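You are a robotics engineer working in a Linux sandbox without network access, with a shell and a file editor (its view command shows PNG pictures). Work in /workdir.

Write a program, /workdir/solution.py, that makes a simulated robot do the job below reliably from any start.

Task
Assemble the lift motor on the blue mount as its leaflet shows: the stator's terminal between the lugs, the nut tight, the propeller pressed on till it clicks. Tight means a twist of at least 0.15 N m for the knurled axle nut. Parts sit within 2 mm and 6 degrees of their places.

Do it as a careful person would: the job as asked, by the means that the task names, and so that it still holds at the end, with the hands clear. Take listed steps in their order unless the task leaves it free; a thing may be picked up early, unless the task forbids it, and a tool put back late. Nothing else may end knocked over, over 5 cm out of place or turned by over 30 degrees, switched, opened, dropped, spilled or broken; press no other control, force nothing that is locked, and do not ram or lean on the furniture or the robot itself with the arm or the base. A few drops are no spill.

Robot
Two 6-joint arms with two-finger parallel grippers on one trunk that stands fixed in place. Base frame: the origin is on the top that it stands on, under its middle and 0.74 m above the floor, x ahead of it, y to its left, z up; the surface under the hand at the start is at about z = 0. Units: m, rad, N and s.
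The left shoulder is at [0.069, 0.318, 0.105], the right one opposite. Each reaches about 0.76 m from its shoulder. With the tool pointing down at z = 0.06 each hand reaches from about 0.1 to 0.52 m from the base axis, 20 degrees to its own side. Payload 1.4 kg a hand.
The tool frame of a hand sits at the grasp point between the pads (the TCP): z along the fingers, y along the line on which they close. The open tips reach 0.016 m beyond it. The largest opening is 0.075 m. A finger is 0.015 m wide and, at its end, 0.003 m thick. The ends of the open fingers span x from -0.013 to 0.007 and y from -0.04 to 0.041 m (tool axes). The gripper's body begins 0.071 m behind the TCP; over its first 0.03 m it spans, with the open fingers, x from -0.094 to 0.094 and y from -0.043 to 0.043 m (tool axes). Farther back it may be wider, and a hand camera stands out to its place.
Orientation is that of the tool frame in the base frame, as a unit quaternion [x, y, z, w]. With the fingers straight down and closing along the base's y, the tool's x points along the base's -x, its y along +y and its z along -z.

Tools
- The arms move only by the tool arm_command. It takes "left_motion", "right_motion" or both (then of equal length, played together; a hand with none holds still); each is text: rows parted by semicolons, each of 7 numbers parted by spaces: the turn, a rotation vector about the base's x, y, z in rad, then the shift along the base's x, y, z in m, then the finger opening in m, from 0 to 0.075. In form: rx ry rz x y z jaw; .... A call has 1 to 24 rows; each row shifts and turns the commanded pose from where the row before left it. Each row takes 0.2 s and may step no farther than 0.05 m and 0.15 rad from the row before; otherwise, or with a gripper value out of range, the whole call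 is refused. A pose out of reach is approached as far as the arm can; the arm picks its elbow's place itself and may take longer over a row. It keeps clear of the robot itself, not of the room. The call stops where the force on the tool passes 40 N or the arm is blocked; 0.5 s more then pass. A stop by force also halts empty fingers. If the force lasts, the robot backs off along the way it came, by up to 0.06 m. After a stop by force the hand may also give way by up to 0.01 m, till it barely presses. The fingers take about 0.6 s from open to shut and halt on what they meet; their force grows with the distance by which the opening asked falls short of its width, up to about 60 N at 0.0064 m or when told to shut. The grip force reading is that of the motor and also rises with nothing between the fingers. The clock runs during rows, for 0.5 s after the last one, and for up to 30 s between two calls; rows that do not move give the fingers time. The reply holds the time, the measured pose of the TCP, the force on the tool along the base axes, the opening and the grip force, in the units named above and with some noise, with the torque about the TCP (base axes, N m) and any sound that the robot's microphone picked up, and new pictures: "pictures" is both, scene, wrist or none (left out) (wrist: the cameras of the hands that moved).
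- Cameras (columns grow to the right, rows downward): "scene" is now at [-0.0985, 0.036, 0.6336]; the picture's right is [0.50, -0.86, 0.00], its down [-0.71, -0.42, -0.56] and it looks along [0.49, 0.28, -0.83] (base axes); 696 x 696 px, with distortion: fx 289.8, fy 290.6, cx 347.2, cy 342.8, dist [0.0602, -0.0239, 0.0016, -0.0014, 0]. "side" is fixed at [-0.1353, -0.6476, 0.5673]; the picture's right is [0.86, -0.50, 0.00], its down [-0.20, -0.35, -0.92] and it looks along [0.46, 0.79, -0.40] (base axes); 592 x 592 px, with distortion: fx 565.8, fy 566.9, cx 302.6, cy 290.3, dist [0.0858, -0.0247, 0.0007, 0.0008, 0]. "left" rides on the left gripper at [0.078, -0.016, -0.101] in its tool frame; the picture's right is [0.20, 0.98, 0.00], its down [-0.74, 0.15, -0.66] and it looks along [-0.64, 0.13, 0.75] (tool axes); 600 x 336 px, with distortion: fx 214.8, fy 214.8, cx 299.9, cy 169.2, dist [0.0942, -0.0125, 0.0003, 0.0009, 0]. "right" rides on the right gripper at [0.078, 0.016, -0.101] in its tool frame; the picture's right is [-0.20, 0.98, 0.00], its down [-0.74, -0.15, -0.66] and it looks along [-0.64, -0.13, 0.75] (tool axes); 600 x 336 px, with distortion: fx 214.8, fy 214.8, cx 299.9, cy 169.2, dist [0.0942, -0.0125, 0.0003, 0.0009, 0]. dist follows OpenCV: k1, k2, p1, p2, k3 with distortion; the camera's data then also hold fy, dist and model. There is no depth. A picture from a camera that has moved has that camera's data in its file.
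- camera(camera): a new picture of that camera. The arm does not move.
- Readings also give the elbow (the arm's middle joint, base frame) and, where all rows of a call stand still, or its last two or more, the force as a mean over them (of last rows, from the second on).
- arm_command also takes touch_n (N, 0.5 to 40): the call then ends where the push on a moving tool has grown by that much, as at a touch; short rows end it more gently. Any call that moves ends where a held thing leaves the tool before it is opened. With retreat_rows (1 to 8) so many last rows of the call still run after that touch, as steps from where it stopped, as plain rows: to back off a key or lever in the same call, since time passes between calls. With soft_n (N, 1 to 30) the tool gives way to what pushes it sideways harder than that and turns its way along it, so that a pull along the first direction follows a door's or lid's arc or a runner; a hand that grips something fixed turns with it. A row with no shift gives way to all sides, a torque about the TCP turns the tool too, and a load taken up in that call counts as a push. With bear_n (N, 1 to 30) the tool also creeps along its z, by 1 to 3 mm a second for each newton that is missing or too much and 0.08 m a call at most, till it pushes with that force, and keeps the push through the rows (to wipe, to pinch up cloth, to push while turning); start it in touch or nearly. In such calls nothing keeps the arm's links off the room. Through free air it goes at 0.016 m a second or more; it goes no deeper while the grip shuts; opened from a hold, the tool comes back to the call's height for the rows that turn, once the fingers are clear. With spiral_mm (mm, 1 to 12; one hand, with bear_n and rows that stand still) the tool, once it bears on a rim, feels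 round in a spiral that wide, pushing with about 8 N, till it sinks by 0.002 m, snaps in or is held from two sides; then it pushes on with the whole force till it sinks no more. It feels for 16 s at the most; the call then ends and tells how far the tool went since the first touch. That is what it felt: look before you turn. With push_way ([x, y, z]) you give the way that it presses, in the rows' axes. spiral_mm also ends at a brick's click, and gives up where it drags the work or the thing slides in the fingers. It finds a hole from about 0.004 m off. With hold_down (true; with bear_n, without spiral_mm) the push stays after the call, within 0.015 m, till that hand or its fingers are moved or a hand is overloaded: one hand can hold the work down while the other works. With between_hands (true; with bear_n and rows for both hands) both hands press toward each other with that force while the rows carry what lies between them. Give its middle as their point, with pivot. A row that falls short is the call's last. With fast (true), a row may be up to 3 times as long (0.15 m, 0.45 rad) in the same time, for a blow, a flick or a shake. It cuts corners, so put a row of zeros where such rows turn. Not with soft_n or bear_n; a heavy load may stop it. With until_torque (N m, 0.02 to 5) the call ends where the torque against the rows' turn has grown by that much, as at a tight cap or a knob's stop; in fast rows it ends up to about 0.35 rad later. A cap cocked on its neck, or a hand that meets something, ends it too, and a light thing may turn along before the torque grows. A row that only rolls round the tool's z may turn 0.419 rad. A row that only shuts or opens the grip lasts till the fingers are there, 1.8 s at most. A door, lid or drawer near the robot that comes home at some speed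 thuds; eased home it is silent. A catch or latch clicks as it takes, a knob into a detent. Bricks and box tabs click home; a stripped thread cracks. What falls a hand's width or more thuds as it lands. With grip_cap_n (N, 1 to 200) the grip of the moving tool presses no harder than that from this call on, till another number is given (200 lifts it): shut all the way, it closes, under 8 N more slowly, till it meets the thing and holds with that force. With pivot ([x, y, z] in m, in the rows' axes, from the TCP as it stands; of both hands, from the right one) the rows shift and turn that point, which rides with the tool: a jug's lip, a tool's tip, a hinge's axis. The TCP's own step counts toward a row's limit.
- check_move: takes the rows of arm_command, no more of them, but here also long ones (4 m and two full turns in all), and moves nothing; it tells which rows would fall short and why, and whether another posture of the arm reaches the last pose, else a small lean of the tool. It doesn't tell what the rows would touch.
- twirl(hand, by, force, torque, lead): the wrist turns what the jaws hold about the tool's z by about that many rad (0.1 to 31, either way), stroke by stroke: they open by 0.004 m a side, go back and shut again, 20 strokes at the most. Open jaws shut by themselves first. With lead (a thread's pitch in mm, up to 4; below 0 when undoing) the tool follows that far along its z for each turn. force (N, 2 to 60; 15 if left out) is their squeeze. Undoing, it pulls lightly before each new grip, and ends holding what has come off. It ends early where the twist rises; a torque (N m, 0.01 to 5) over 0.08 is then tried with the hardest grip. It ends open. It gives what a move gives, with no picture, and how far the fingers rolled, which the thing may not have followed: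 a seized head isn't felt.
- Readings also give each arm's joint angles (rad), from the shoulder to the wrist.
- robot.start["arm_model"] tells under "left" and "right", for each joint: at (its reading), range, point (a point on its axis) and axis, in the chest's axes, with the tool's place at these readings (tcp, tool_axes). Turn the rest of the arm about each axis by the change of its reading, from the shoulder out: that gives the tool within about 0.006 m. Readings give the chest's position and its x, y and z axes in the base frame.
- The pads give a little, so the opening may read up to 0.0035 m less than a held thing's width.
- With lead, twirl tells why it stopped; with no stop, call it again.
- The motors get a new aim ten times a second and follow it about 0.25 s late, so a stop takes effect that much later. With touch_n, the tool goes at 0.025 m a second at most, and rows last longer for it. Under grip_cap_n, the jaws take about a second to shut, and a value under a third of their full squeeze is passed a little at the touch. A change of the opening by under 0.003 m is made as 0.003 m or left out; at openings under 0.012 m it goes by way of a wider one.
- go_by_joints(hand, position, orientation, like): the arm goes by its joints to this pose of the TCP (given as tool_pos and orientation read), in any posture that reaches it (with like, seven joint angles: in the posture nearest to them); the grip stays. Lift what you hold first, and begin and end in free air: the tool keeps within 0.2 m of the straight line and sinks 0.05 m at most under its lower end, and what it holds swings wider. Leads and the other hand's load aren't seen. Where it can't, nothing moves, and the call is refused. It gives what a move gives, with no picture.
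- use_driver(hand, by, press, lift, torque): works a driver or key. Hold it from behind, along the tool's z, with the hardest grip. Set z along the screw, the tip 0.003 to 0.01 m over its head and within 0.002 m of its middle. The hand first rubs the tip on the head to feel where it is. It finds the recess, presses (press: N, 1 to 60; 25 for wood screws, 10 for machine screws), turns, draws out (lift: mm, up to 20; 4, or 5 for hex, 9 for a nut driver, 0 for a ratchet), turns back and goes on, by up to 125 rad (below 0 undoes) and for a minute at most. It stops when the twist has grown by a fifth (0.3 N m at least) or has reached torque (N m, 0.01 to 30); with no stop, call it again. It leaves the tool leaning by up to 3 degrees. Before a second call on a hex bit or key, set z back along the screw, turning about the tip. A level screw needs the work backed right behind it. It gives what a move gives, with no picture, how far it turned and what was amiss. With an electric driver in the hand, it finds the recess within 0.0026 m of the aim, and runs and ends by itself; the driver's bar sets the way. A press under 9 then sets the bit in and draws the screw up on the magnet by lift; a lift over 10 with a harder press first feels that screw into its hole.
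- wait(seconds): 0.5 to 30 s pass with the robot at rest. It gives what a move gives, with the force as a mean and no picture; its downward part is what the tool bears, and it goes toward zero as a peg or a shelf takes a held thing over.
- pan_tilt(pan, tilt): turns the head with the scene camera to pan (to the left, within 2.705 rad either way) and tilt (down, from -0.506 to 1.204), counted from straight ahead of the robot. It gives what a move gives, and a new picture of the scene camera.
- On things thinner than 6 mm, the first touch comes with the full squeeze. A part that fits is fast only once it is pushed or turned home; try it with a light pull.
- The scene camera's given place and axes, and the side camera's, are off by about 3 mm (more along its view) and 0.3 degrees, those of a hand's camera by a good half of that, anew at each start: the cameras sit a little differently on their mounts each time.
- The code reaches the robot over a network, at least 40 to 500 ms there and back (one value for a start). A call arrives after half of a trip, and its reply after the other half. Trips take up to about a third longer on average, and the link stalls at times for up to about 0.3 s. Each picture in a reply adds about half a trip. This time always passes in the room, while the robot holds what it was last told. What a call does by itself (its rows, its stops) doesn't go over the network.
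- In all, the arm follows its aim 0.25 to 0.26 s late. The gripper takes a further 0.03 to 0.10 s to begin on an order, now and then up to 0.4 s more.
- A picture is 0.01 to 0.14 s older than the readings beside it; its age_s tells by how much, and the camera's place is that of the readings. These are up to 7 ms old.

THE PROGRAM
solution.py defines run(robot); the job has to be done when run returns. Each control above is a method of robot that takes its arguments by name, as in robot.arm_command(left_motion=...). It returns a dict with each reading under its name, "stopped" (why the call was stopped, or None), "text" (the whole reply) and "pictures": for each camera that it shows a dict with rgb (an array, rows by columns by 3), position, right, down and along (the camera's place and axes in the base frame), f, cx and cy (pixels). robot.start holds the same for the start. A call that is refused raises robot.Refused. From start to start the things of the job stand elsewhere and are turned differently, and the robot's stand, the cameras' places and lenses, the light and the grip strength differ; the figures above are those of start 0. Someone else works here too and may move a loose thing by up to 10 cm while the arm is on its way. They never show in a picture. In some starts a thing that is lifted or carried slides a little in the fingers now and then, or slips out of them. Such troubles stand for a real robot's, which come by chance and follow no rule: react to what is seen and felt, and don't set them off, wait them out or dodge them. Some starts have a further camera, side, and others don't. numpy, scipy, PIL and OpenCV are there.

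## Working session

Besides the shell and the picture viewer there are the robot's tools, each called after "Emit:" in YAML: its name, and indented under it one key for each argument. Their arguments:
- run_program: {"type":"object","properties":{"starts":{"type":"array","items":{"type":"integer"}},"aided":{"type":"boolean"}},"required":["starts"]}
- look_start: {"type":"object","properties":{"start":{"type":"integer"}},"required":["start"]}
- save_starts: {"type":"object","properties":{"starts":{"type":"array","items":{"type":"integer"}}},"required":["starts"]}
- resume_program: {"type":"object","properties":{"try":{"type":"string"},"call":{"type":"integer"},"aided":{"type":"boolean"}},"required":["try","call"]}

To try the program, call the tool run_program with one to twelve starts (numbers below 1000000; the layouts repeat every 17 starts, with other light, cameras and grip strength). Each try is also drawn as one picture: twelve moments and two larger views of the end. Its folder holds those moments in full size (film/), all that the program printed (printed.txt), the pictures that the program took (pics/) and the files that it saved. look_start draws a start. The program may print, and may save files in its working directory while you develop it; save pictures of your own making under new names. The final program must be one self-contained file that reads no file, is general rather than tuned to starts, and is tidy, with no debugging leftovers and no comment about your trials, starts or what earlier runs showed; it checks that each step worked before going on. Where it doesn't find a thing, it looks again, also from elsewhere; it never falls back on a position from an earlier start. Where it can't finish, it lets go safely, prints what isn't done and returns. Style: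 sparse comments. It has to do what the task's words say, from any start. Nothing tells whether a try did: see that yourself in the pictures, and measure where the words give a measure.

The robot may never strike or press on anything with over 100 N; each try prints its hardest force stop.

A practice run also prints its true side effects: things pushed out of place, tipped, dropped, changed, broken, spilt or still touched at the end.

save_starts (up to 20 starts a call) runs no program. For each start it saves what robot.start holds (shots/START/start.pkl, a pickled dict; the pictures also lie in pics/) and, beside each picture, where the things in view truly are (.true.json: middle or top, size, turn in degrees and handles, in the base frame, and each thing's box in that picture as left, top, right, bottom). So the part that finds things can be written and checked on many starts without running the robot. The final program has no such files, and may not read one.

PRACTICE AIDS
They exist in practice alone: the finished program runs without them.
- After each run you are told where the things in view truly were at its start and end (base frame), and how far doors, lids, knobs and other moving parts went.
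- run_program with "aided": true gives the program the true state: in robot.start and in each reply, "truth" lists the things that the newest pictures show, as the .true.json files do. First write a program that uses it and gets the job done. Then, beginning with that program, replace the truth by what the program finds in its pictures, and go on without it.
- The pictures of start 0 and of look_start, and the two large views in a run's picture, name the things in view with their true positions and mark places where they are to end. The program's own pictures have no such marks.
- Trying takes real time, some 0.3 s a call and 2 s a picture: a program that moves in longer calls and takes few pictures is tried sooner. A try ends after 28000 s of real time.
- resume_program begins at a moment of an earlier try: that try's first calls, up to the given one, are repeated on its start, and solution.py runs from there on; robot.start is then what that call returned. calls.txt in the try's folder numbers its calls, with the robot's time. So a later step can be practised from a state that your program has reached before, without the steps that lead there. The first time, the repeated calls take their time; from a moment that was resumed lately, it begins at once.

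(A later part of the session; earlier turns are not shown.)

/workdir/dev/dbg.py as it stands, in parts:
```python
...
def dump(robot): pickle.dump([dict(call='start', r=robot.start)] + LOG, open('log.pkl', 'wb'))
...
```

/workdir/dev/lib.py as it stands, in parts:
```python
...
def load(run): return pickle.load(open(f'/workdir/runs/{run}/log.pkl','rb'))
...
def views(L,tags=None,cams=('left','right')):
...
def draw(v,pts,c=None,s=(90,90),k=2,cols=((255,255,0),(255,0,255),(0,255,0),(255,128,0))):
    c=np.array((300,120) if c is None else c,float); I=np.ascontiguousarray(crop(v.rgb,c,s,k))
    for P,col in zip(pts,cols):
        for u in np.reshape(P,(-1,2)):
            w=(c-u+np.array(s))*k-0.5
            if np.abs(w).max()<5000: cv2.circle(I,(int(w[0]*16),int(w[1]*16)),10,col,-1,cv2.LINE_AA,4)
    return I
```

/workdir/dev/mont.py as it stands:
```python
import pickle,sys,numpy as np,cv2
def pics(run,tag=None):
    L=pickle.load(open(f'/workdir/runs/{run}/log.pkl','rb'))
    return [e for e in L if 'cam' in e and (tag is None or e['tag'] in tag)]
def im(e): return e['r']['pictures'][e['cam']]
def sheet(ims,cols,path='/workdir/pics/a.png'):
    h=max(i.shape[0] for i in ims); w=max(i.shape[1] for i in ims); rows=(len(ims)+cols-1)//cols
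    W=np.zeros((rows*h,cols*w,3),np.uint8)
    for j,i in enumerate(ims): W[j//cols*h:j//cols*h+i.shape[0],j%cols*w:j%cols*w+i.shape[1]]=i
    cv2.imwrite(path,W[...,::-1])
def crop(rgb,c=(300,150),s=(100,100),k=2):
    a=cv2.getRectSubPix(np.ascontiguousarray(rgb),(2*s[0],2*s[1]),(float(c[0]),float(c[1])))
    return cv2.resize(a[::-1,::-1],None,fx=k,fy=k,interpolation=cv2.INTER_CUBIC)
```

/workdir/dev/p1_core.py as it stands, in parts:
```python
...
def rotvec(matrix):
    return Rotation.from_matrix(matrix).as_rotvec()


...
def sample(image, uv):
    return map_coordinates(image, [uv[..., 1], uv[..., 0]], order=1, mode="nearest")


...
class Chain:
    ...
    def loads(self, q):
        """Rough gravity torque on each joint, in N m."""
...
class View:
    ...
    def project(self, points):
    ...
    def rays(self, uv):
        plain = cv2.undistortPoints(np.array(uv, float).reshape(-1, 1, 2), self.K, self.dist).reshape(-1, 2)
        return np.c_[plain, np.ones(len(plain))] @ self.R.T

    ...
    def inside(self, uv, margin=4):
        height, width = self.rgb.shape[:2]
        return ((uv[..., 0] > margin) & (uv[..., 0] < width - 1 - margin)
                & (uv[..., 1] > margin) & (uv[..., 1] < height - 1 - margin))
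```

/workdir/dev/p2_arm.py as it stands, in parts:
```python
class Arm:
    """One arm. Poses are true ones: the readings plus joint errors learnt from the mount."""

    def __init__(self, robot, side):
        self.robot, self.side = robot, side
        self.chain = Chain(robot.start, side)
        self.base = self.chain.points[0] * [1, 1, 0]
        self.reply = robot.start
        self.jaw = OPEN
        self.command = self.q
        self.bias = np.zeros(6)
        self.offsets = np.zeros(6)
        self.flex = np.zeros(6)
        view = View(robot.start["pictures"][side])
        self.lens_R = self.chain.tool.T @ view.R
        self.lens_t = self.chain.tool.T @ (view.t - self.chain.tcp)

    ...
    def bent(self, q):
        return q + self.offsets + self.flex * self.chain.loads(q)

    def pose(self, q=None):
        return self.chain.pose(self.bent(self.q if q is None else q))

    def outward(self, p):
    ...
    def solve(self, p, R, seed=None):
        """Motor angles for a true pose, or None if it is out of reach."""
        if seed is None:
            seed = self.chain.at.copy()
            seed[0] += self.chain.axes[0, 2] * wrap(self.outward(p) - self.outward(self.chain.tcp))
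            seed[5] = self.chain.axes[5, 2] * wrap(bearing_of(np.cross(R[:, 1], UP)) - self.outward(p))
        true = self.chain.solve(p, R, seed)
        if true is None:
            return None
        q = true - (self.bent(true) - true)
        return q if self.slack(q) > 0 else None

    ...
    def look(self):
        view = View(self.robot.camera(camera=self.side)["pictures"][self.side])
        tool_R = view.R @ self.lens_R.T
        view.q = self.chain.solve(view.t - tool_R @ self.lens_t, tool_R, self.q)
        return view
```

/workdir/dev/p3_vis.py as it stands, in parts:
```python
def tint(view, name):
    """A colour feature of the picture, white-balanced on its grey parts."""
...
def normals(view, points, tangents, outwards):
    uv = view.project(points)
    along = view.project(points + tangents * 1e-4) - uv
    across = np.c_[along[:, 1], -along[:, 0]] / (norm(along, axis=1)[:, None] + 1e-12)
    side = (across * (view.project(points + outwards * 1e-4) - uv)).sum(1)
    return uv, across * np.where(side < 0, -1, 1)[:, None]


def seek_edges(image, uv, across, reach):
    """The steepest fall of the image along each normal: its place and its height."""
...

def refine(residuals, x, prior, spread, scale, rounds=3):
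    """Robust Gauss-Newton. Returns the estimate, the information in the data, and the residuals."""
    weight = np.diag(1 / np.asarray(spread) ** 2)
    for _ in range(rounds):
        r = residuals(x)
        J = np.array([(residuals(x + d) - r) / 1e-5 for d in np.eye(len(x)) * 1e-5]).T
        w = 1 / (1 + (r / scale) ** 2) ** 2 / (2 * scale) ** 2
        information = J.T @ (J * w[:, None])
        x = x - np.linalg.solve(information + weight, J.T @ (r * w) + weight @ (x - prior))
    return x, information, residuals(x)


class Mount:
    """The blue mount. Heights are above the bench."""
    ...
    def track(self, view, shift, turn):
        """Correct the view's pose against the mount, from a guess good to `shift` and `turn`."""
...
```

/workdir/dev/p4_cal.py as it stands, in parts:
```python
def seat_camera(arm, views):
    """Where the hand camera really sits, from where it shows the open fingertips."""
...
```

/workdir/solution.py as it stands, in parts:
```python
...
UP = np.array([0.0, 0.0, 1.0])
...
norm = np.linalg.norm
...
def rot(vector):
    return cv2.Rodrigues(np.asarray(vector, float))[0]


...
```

View /workdir/pics/a.png

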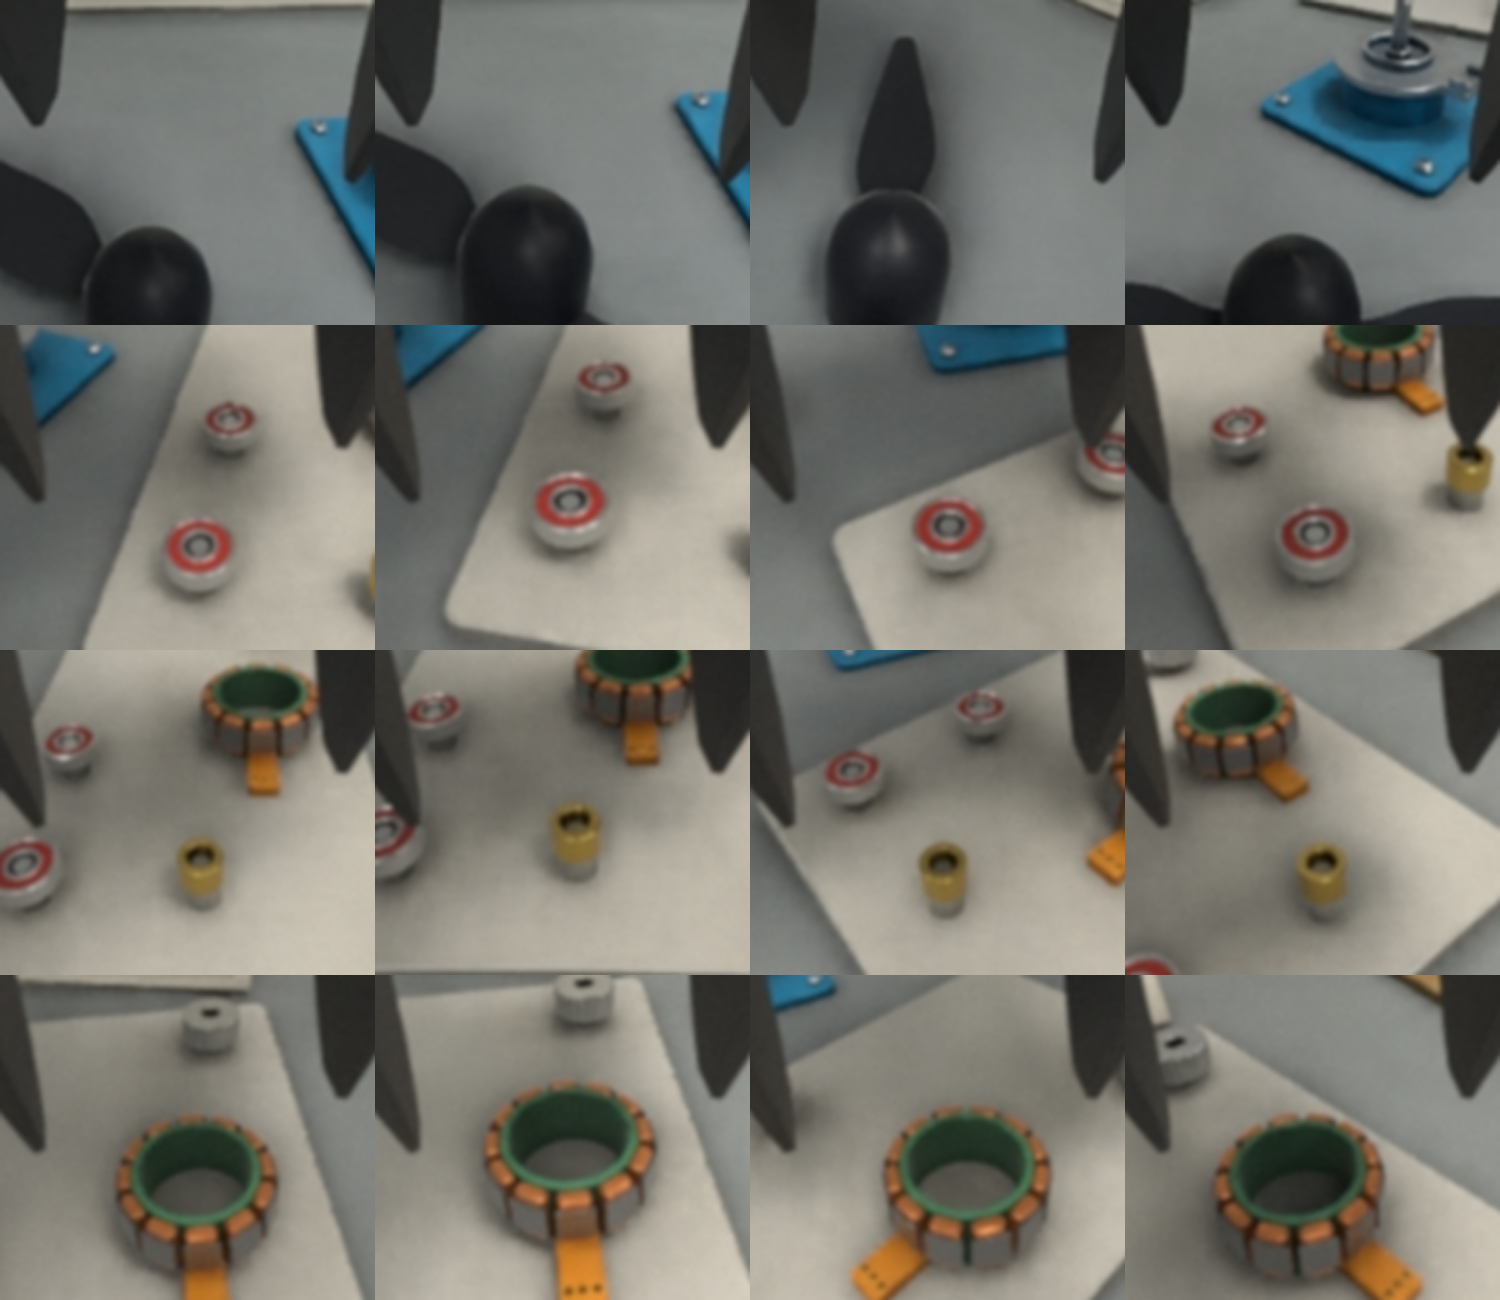

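View /workdir/pics/b.png

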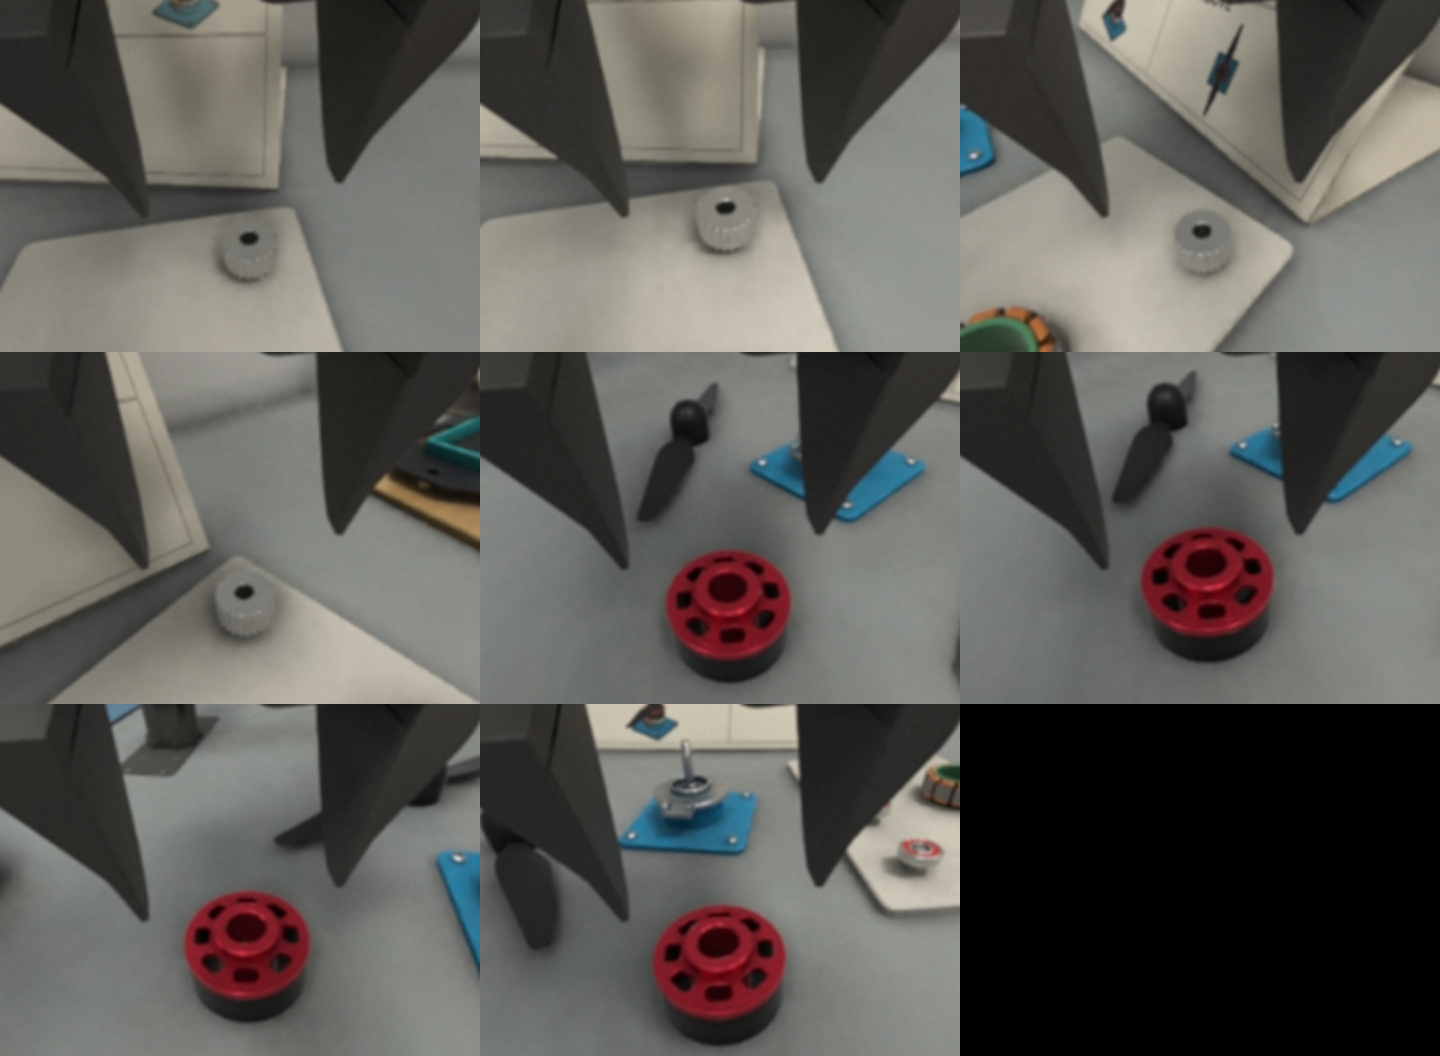

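```bash
cd /workdir/dev; python - <<'E'
s=open('p2_arm.py').read()
s=s.replace('''        self.offsets = np.zeros(6)
        self.flex = np.zeros(6)
''','''        self.errors = np.zeros(12)
        self.sightings = []
        self.lens_shift = np.zeros(3)
''')
s=s.replace('''    """One arm. Poses are true ones: the readings plus joint errors learnt from the mount."""
''','''    """One arm. Poses are true ones: the readings plus errors learnt from views of the mount."""
    # Six joint offsets, the sag of three joints under load, and a shift of the whole arm.
    ERROR_SPREAD = np.array([0.04] * 6 + [0.002, 0.002, 0.005] + [0.015] * 3)
''')
s=s.replace('''        return q + self.offsets + self.flex * self.chain.loads(q)

    def pose(self, q=None):
        return self.chain.pose(self.bent(self.q if q is None else q))
''','''        return q + self.errors[:6] + np.r_[0, self.errors[6:9], 0, 0] * self.chain.loads(q)

    def pose(self, q=None):
        p, R = self.chain.pose(self.bent(self.q if q is None else q))
        return p + self.errors[9:], R

    def eye(self, q=None):
        p, R = self.pose(q)
        return p + R @ (self.lens_t + self.lens_shift), R @ self.lens_R

    def tool(self, view):
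        """The tool's pose that goes with a view's."""
        R = view.R @ self.lens_R.T
        return view.t - R @ (self.lens_t + self.lens_shift), R

    def learn(self, view):
        """Fit the errors to one more view whose pose is known from the mount."""
        doubt = np.linalg.inv(view.information + np.eye(6)) + np.diag([0.0005] * 3 + [0.003] * 3) ** 2
        self.sightings.append((view.q, view.t, view.R, view.pivot, np.linalg.cholesky(np.linalg.inv(doubt)).T))

        def residuals(errors):
            self.errors, misses = errors, []
            for q, t, R, pivot, weight in self.sightings[:8] + self.sightings[8:][-6:]:
                eye, axes = self.eye(q)
                turn = axes @ R.T
                misses.append(weight @ np.r_[eye + turn @ (pivot - t) - pivot, rotvec(turn)])
            return np.concatenate(misses)

        self.errors = refine(residuals, self.errors, np.zeros(12), self.ERROR_SPREAD, 1.0, robust=False)[0]
''')
s=s.replace("true = self.chain.solve(p, R, seed)","true = self.chain.solve(p - self.errors[9:], R, seed)")
s=s.replace('''        view.q = self.chain.solve(view.t - tool_R @ self.lens_t, tool_R, self.q)
''','''        view.q = self.chain.solve(view.t - tool_R @ self.lens_t, tool_R, self.q)
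        view.t, view.R = self.eye(view.q)
''')
open('p2_arm.py','w').write(s)
s=open('p3_vis.py').read()
s=s.replace('''def refine(residuals, x, prior, spread, scale, rounds=3):
    """Robust Gauss-Newton. Returns the estimate, the information in the data, and the residuals."""''','''def refine(residuals, x, prior, spread, scale, robust=True, rounds=3):
    """Gauss-Newton. Returns the estimate, the information in the data, and the residuals."""''')
s=s.replace("w = 1 / (1 + (r / scale) ** 2) ** 2 / (2 * scale) ** 2","w = 1 / (1 + (r / scale) ** 2) ** 2 / (2 * scale) ** 2 if robust else np.full(len(r), scale ** -2)")
open('p3_vis.py','w').write(s)
E
cat > /tmp/a.py <<'E'
import sys; sys.path.insert(0,'/workdir/dev')
from lib import *
L=load('006_start8')
arms,V=views(L); m=Mount((0.365,0.05),0)
for side in arms:
    A=arms[side]; W=[v for v in V if v.side==side and v.tag=='mount']; seat_camera(A,W)
    for v in W+[v for v in V if v.side==side and v.tag=='far']:
        v.t,v.R=A.eye(v.q); t0=v.t.copy(); R0=v.R.copy(); n=len(A.sightings)
        ok=m.track(v,0.015 if n<1 else 0.005,0.08 if n<1 else 0.02); t=time.time()
        if ok: A.learn(v)
        print(side,v.tag,ok,v.support,((v.t-t0)*1000).round(1),(rotvec(v.R@R0.T)*1000).round(),(A.errors*1000).round(1),round(time.time()-t,2))
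for t in L[0]['r']['truth'][:8]: print(t)
pickle.dump({s:(a.errors,a.lens_shift) for s,a in arms.items()},open('/tmp/cal8.pkl','wb'))
E
python /tmp/a.py
```

```text
left mount True 148 [-15.6 -13.   -4.6] [-43. -66.  45.] [  1.  -20.3 -18.6 -33.9  11.8  44.1  -0.4  -0.2  -0.  -16.4  -5.7 -10.8] 0.01
left mount True 156 [ 1.  -0.4  0.9] [ 4.  0. -2.] [  9.1  -5.1 -34.6 -37.2  13.9  51.1   0.4  -0.4  -0.  -17.6  -0.4  -5.7] 0.02
left mount True 161 [-0.6  0.3  0.3] [-0. -3. -0.] [  9.   -4.2 -33.8 -43.2  14.4  51.    0.9  -0.3  -0.1 -18.9   0.4  -3.7] 0.04
left mount True 98 [ 0.1  2.1 -1.4] [ 2. -3.  6.] [  1.6 -24.9 -19.8 -43.1  13.1  44.6   1.2   0.8   4.9 -17.   -3.9  -6.4] 0.05
left mount True 119 [-2.   0.8 -1.6] [-4. -5.  4.] [  4.4 -23.8 -22.8 -42.3  13.1  48.1   1.4   0.6   4.3 -16.9  -2.4  -6.6] 0.06
left mount True 119 [-1.5  1.9 -0.8] [-4. -1.  8.] [  7.7 -29.  -10.2 -48.4  13.4  52.6   1.3   0.3   2.2 -15.3  -1.7  -5.8] 0.07
left far True 76 [-0.3 -2.2  3.4] [-10.   7.   3.] [  1.1 -34.5  -2.1 -58.2   8.9  46.4   2.3   0.4   0.9 -17.   -2.8  -3.1] 0.09
left far True 85 [-0.5 -0.2  1.4] [2. 3. 0.] [  0.6 -34.7  -1.6 -58.7   8.7  45.9   2.3   0.4   1.  -17.2  -2.9  -3. ] 0.1
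left far True 126 [ 0.4 -2.1  2.2] [6. 4. 1.] [ -0.2 -30.6 -11.1 -52.7   8.6  45.1   2.2   0.6   2.3 -17.7  -3.1  -3.9] 0.12
left far True 85 [-0.4  2.3  0.8] [ 1. -4.  0.] [ -0.4 -17.7 -13.6 -59.2   8.9  44.9   1.4   0.7   2.4 -19.5  -1.7  -1.8] 0.13
left far True 81 [-1.9  0.1 -1.8] [ 6. -4.  1.] [  1.3 -20.5  -2.8 -67.8   7.4  46.6   1.5   0.7   1.9 -18.8  -0.9   0.1] 0.14
left far False 17 [-0.5 -0.1  0.3] [ 3. -4. -4.] [  1.3 -20.5  -2.8 -67.8   7.4  46.6   1.5   0.7   1.9 -18.8  -0.9   0.1] 0.0
right mount True 130 [-1.3 -1.1  0.7] [ 4. 27. -9.] [ -5.    2.    4.5   7.1 -20.7  10.1   0.    0.    0.   -0.1  -0.6   1.3] 0.01
right mount True 126 [ 0.1 -0.7 -0.5] [-2. -5. -3.] [  4.6 -13.1   9.5  19.4 -15.9  20.5  -0.4   0.1   0.3   6.3  -0.3  -5.9] 0.03
right mount True 143 [-1.2 -0.3  0.2] [ 4. -3. -7.] [ -1.3 -10.5   3.4  17.8 -16.7  16.9   0.1   0.1   0.6   3.1   0.2  -4.6] 0.04
right mount True 125 [-0.   0.   0.3] [0. 4. 9.] [  5.7 -15.8  -2.5  28.  -16.2  21.4   0.2   0.1   1.2   6.5  -0.4  -7.8] 0.05
right mount True 145 [-0.9 -0.9 -0.1] [-2. -3.  1.] [  0.5 -13.1  -0.5  25.5 -16.9  15.9   0.    0.    0.5   4.2   0.7  -6.8] 0.07
right mount True 159 [-2.1  0.3  0.1] [-3. -8.  2.] [ -0.2 -19.2   1.8  24.8 -16.2  14.9   0.5   0.1   0.1   3.9   1.3  -6.8] 0.08
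right far True 75 [-0.2  2.8  3.5] [  3. -10.   4.] [ -6.7 -19.3   1.5  17.  -19.4   8.6   1.6  -0.1  -1.2   0.4   1.3  -3. ] 0.08
right far True 74 [-0.7 -0.2  0.3] [-2.  0. -1.] [ -6.7 -21.2   7.2  11.3 -19.2   8.6   1.7   0.2  -0.8   0.3   1.1  -1.9] 0.1
right far True 78 [ 1.6 -0.4  1.2] [-3. -0. -1.] [ -4.3 -18.8   0.2  16.8 -18.5  10.9   1.6   0.2  -0.6   1.2   0.5  -2.9] 0.12
right far True 88 [-1.9  0.8 -2.3] [-6. -1. -2.] [ -3.8 -13.6   9.1   7.1 -22.5  11.7   1.2  -0.3  -2.9   1.4  -1.4  -0.5] 0.12
right far True 57 [-0.3  0.2  0.9] [ 2. -3. -3.] [ -2.7  -8.7   0.7  10.8 -24.8  12.9   1.1   0.1  -0.8   2.1  -2.3  -0.6] 0.14
{'name': 'ball bearing', 'centre': [0.301, -0.105, 0.022], 'size': [0.022, 0.022, 0.007], 'yaw': 104.0, 'tilt': 0, 'foot_top_z': [0.018, 0.025]}
{'name': 'ball bearing', 'centre': [0.359, -0.091, 0.022], 'size': [0.022, 0.022, 0.007], 'yaw': 104.0, 'tilt': 0, 'foot_top_z': [0.018, 0.025]}
{'name': 'brass bearing spacer', 'centre': [0.314, -0.159, 0.023], 'size': [0.014, 0.014, 0.01], 'yaw': 104.0, 'tilt': 0, 'foot_top_z': [0.018, 0.028]}
{'name': 'copper-wound stator', 'centre': [0.394, -0.161, 0.019], 'size': [0.05, 0.066, 0.022], 'yaw': -76.0, 'tilt': 0, 'foot_top_z': [0.008, 0.03]}
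{'name': 'rotor bell', 'centre': [0.212, -0.003, 0.014], 'size': [0.058, 0.058, 0.028], 'yaw': 10.0, 'tilt': 0, 'foot_top_z': [0.0, 0.028]}
{'name': 'knurled axle nut', 'centre': [0.492, -0.149, 0.018], 'size': [0.026, 0.026, 0.019], 'yaw': 104.0, 'tilt': 0, 'foot_top_z': [0.008, 0.027]}
{'name': 'spinner propeller', 'centre': [0.319, 0.183, 0.02], 'size': [0.038, 0.28, 0.04], 'yaw': 132.0, 'tilt': 0, 'foot_top_z': [0.0, 0.04]}
{'name': 'red motor arm', 'centre': [0.374, -0.37, 0.039], 'size': [0.136, 0.032, 0.062], 'yaw': 90.0, 'tilt': 0, 'foot_top_z': [0.008, 0.07]}
```

```bash
cd /workdir/dev; cat > /tmp/b.py <<'E'
import sys; sys.path.insert(0,'/workdir/dev')
from lib import *
L=load('006_start8')
arms,V=views(L,['ball','spacer','stator','nut','bell'])
cal=pickle.load(open('/tmp/cal8.pkl','rb'))
for s,a in arms.items(): a.errors,a.lens_shift=cal[s]
ims=[]
for v in V:
    if v.i%4 not in (V[1].i%4,) and False: continue
    v.t,v.R=arms[v.side].eye(v.q)
    th=[t for t in L[0]['r']['truth'] if v.tag in t['name']][0]; c=np.array(th['centre']); c[2]=th['foot_top_z'][1]
    v.c=v.project(c); v.r=th['size'][0]/2
for v in V[1::4]:
    k=int(v.r*1400+14); z=200/k
    row=[crop(v.rgb,v.c+[0,-3],(k,k),z)]
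    for n in {'ball':('red','light'),'spacer':('yellow','light'),'stator':('green','red'),'nut':('light','light'),'bell':('red','light')}[v.tag]:
        f=tint(v,n); f=crop(f,v.c+[0,-3],(k,k),z); f=np.clip((f-f.min())/np.ptp(f)*255,0,255).astype(np.uint8); row.append(np.dstack([f]*3))
    ims+=row
sheet(ims,3,'/workdir/pics/a.png')
E
python /tmp/b.py
```

```text
(no output)
```

View /workdir/pics/a.png

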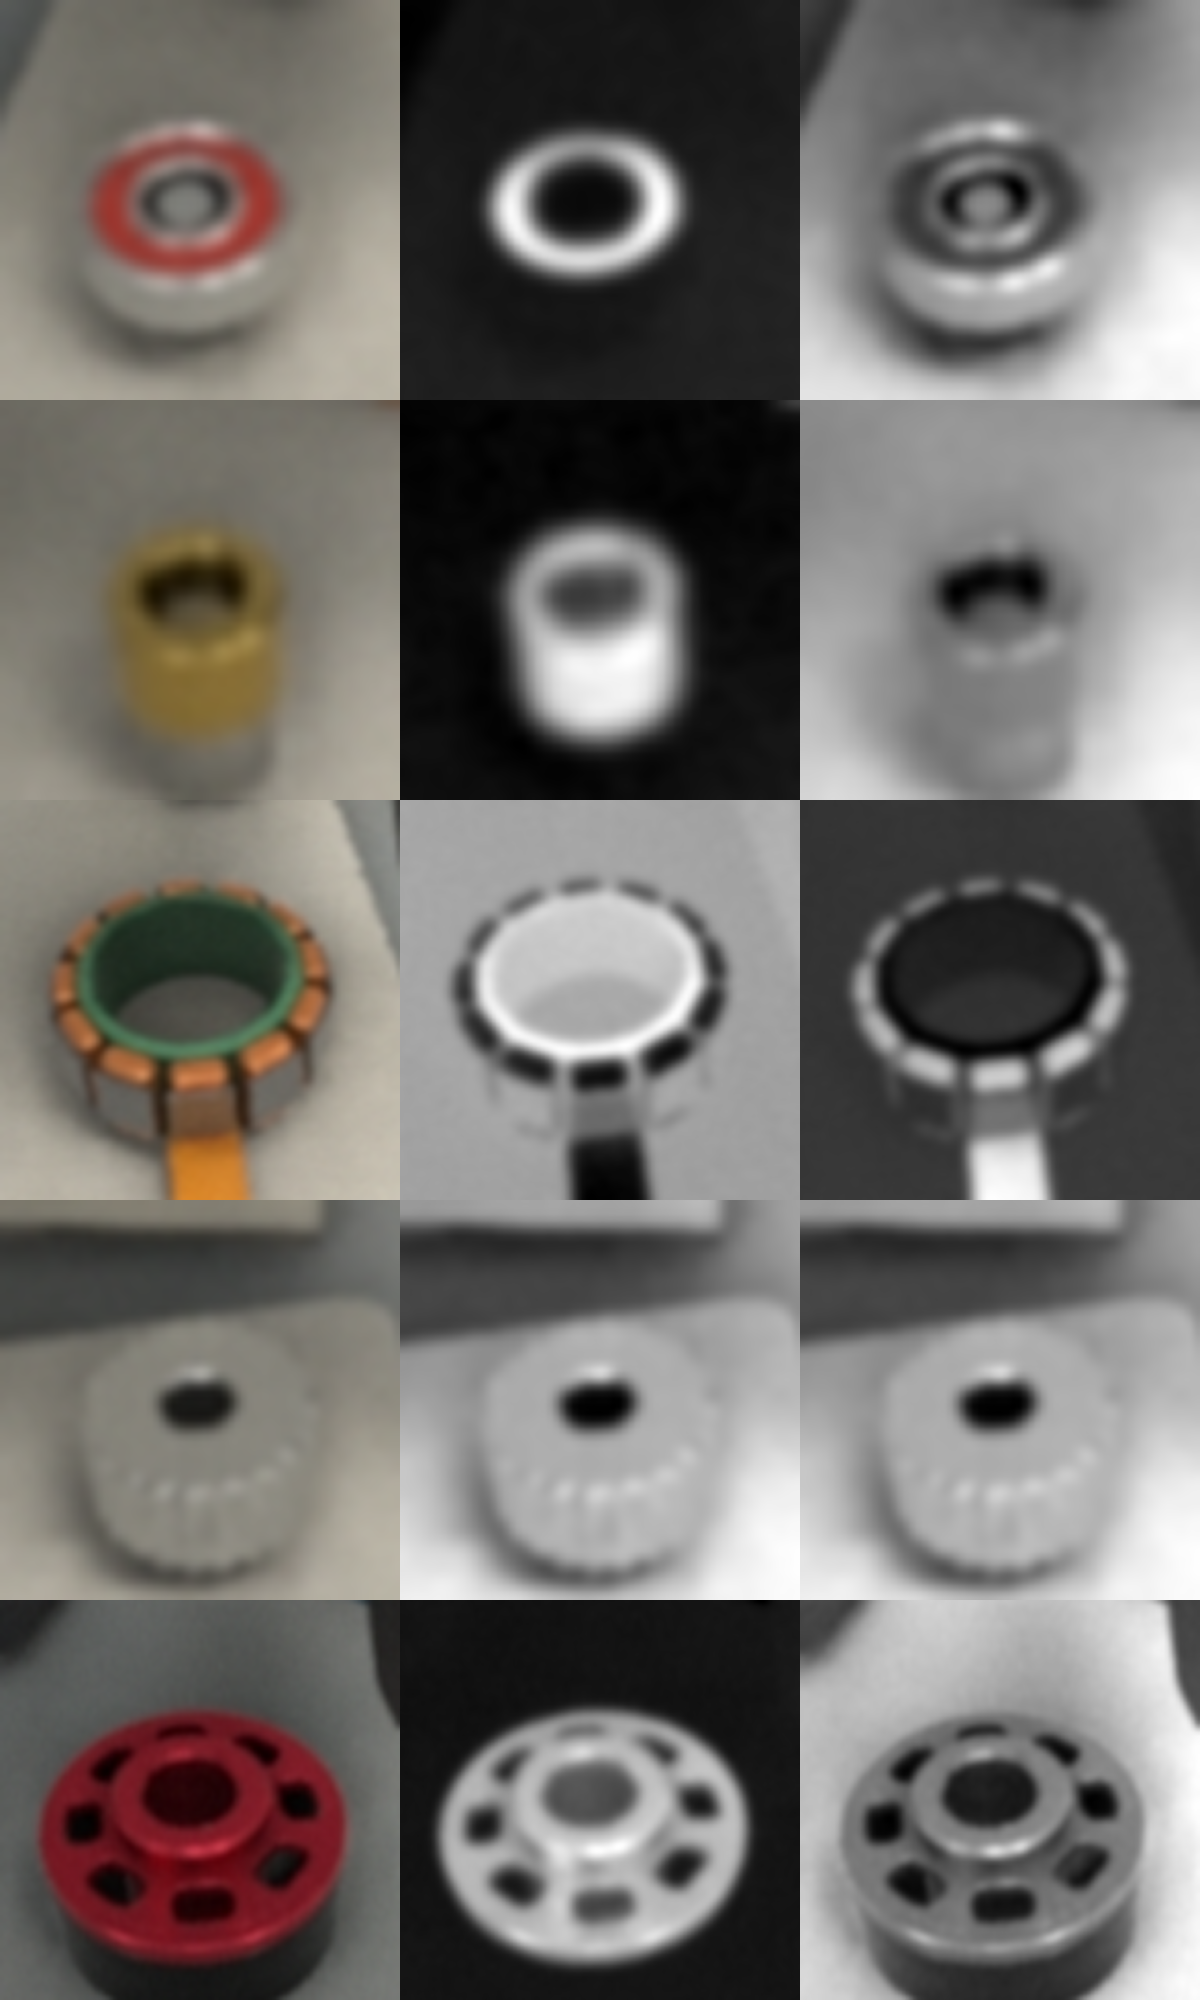

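```bash
cd /workdir/dev; cat > p5_part.py <<'E'


class Shape:
    """A turned part, known by the circles on which a colour ends.

    A circle is (colour, radius, depth below the top, +1 if the colour lies inside it or -1,
    and the arc that shows, in degrees from the side that faces the camera).
    """

    def __init__(self, name, radius, height, contrast, circles):
        self.name, self.radius, self.height, self.contrast, self.circles = name, radius, height, contrast, circles

    def edges(self, eye, top, axis):
        near = np.cross(np.cross(axis, eye - top), axis)
        near /= norm(near)
        for colour, radius, depth, sign, (first, last) in self.circles:
            angles = np.radians(np.linspace(first, last, max(3, int((last - first) * (radius + 0.004) * 7))))
            angles = np.r_[angles, -angles]
            ways = np.outer(np.cos(angles), near) + np.outer(np.sin(angles), np.cross(axis, near))
            yield colour, ways * radius - axis * depth, np.cross(axis, ways), ways * sign

    def align(self, view, top, axis, reach):
        """The place, across the line of sight, where the circles match best."""
        shifts = np.stack(np.meshgrid(*[np.arange(-reach, reach + 1)] * 2), -1).reshape(-1, 1, 2)
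        score, count = 0, 0
        for colour, points, tangents, outwards in self.edges(view.t, top, axis):
            uv, across = normals(view, top + points[::2], tangents[::2], outwards[::2])
            image = tint(view, colour)
            fall = sample(image, uv - 1.5 * across + shifts) - sample(image, uv + 1.5 * across + shifts)
            score, count = score + np.clip(fall / self.contrast, -2, 2).sum(1), count + len(uv)
        ray = view.rays(view.project(top) + shifts[score.argmax()])[0]
        return view.t + ray * ((top - view.t) @ axis) / (ray @ axis)

    def fit(self, view, top, axis, spread, tilt, reach, hidden=None):
        """The middle of the top, the axis and the share of the circles seen, from a guess good to `spread`."""
        sides = np.linalg.svd(axis[None])[2][1:]
        scale = np.linalg.cholesky(spread) if np.ndim(spread) == 2 else np.diag(spread)
        x = np.r_[np.linalg.solve(scale, self.align(view, top, axis, reach) - top), 0, 0]
        for reach in (3, 2, 1.5):
            turn, rows, count = rot(x[3:] @ sides), [], 0
            for colour, points, tangents, outwards in self.edges(view.t, top + scale @ x[:3], turn @ axis):
                uv, across = normals(view, top + scale @ x[:3] + points, tangents, outwards)
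                found, fall = seek_edges(tint(view, colour), uv, across, reach)
                shown = view.inside(uv) & (True if hidden is None else sample(hidden, uv) < 0.5)
                rows.append(np.c_[points @ turn, found, across][shown & (fall > self.contrast / 2)])
                count += shown.sum()
            rows = np.concatenate(rows)

            def residuals(x):
                uv = view.project(top + scale @ x[:3] + rows[:, :3] @ rot(x[3:] @ sides).T)
                return ((uv - rows[:, 3:5]) * rows[:, 5:]).sum(1)

            x, information, r = refine(residuals, x, np.zeros(5), [1, 1, 1, tilt, tilt], max(0.5, reach / 4))
        view.debug = (rows, r, information)
        return top + scale @ x[:3], rot(x[3:] @ sides) @ axis, (np.abs(r) < 0.6).sum() / max(count, 12)


WHOLE = (5, 175)
BEARING = Shape("bearing", 0.011, 0.007, 0.12, [("red", 0.0093, 0, 1, WHOLE), ("red", 0.0057, 0, -1, WHOLE)])
SPACER = Shape("spacer", 0.007, 0.010, 0.10, [("yellow", 0.007, 0, 1, (95, 175)), ("yellow", 0.007, 0.010, 1, (5, 80)),
                                              ("yellow", 0.007, 0.005, 1, (84, 90)), ("yellow", 0.0045, 0, -1, WHOLE)])
STATOR = Shape("stator", 0.025, 0.022, 0.12, [("green", 0.020, 0, 1, WHOLE), ("light", 0.0175, 0, -1, WHOLE)])
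BELL = Shape("bell", 0.029, 0.028, 0.12, [("red", 0.029, 0.008, 1, (100, 175)), ("red", 0.029, 0.011, 1, (5, 75)),
                                          ("red", 0.0085, 0, -1, WHOLE)])
NUT = Shape("nut", 0.013, 0.019, 0.25, [("light", 0.0045, 0, -1, WHOLE)])
E
cat > /tmp/b.py <<'E'
import sys; sys.path.insert(0,'/workdir/dev')
from lib import *
L=load('006_start8')
arms,V=views(L,['ball','spacer','stator','nut','bell'])
cal=pickle.load(open('/tmp/cal8.pkl','rb'))
for s,a in arms.items(): a.errors,a.lens_shift=cal[s]
ims=[]; SH=dict(ball=BEARING,spacer=SPACER,stator=STATOR,nut=NUT,bell=BELL)
for v in V:
    v.t,v.R=arms[v.side].eye(v.q)
    th=[t for t in L[0]['r']['truth'] if v.tag in t['name']][0]; c=np.array(th['centre']); c[2]=th['foot_top_z'][1]
    S=SH[v.tag]; t=time.time(); top,ax,share=S.fit(v,c,UP,[0.01,0.01,0.01],0.02,15)
    rows,r,info=v.debug
    print(v.tag,((top-c)*1000).round(1),ax[:2].round(3),round(share,2),len(r),r.std().round(2),(np.sqrt(np.diag(np.linalg.inv(info+np.diag([1,1,1,2500,2500]))))[:3]*10).round(1),round(time.time()-t,2))
    k=int(S.radius*1400+14); z=150/k
    ims.append(draw(v,[np.concatenate([v.project(top+p) for _,p,_,_ in S.edges(v.t,top,ax)]),rows[:,3:5]],v.project(top)-[0,3],(k,k),z))
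sheet(ims,4,'/workdir/pics/a.png')
E
python /tmp/b.py
```

```text
ball [-1.7  0.9 -2.2] [-0.    -0.001] 1.0 52 0.14 [1.5 0.9 2.1] 0.02
ball [-1.3  1.2 -2.4] [-0.    -0.001] 1.0 52 0.14 [1.4 0.9 1.8] 0.02
ball [-2.8  1.  -1.6] [ 0.001 -0.001] 1.0 52 0.15 [0.3 1.6 2. ] 0.02
ball [-0.3  0.3 -2.4] [-0.002  0.   ] 1.0 52 0.16 [1.7 0.3 1.9] 0.01
spacer [ 3.9  1.5 -6.9] [-0.001 -0.   ] 0.75 39 0.33 [2.  0.8 2.7] 0.02
spacer [ 4.1  2.  -6.5] [-0.001 -0.002] 0.73 42 0.4 [1.8 0.7 2.1] 0.02
spacer [-0.2  6.6 -8. ] [-0.001 -0.002] 0.69 39 0.44 [0.7 2.  2.7] 0.02
spacer [ 4.  -0.7 -6.8] [ 0.002 -0.   ] 0.75 40 0.42 [1.9 0.7 2.4] 0.02
stator [ 7.3  1.9 -2.6] [0.005 0.001] 0.84 106 0.41 [0.8 0.2 1. ] 0.02
stator [ 6.7  3.3 -2.3] [ 0.005 -0.002] 0.75 103 0.46 [0.8 0.2 0.8] 0.02
stator [ 5.7  4.1 -2. ] [ 0.002 -0.005] 0.76 93 0.37 [0.4 0.6 0.9] 0.02
stator [ 7.6  2.8 -2.6] [ 0.003 -0.003] 0.72 103 0.46 [0.8 0.3 0.9] 0.02
nut [-0.6 -0.1 -2.2] [0. 0.] 0.5 14 0.51 [5.9 1.2 7.2] 0.02
nut [-1.3 -0.2 -3.3] [ 0. -0.] 0.5 12 0.46 [6.4 1.4 6.7] 0.01
nut [-1.9  1.9 -1.2] [-0.     0.001] 0.45 12 0.42 [2.6 5.4 7.5] 0.01
nut [ 0.9  0.6 -3.9] [0.001 0.   ] 0.5 20 0.54 [5.1 2.8 6.9] 0.02
bell [ 0.8  2.1 -2.2] [0.001 0.004] 0.39 59 0.68 [0.5 0.7 1.5] 0.02
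bell [-0.4  2.8 -1.4] [0.003 0.005] 0.38 53 0.59 [0.5 0.7 1.3] 0.02
bell [-3.7  3.5 -2.8] [-0.001  0.006] 0.45 59 0.6 [0.3 0.6 1.1] 0.02
bell [-0.5  0.6  1.6] [-0.005 -0.012] 0.73 73 0.31 [0.5 0.2 0.7] 0.02
```

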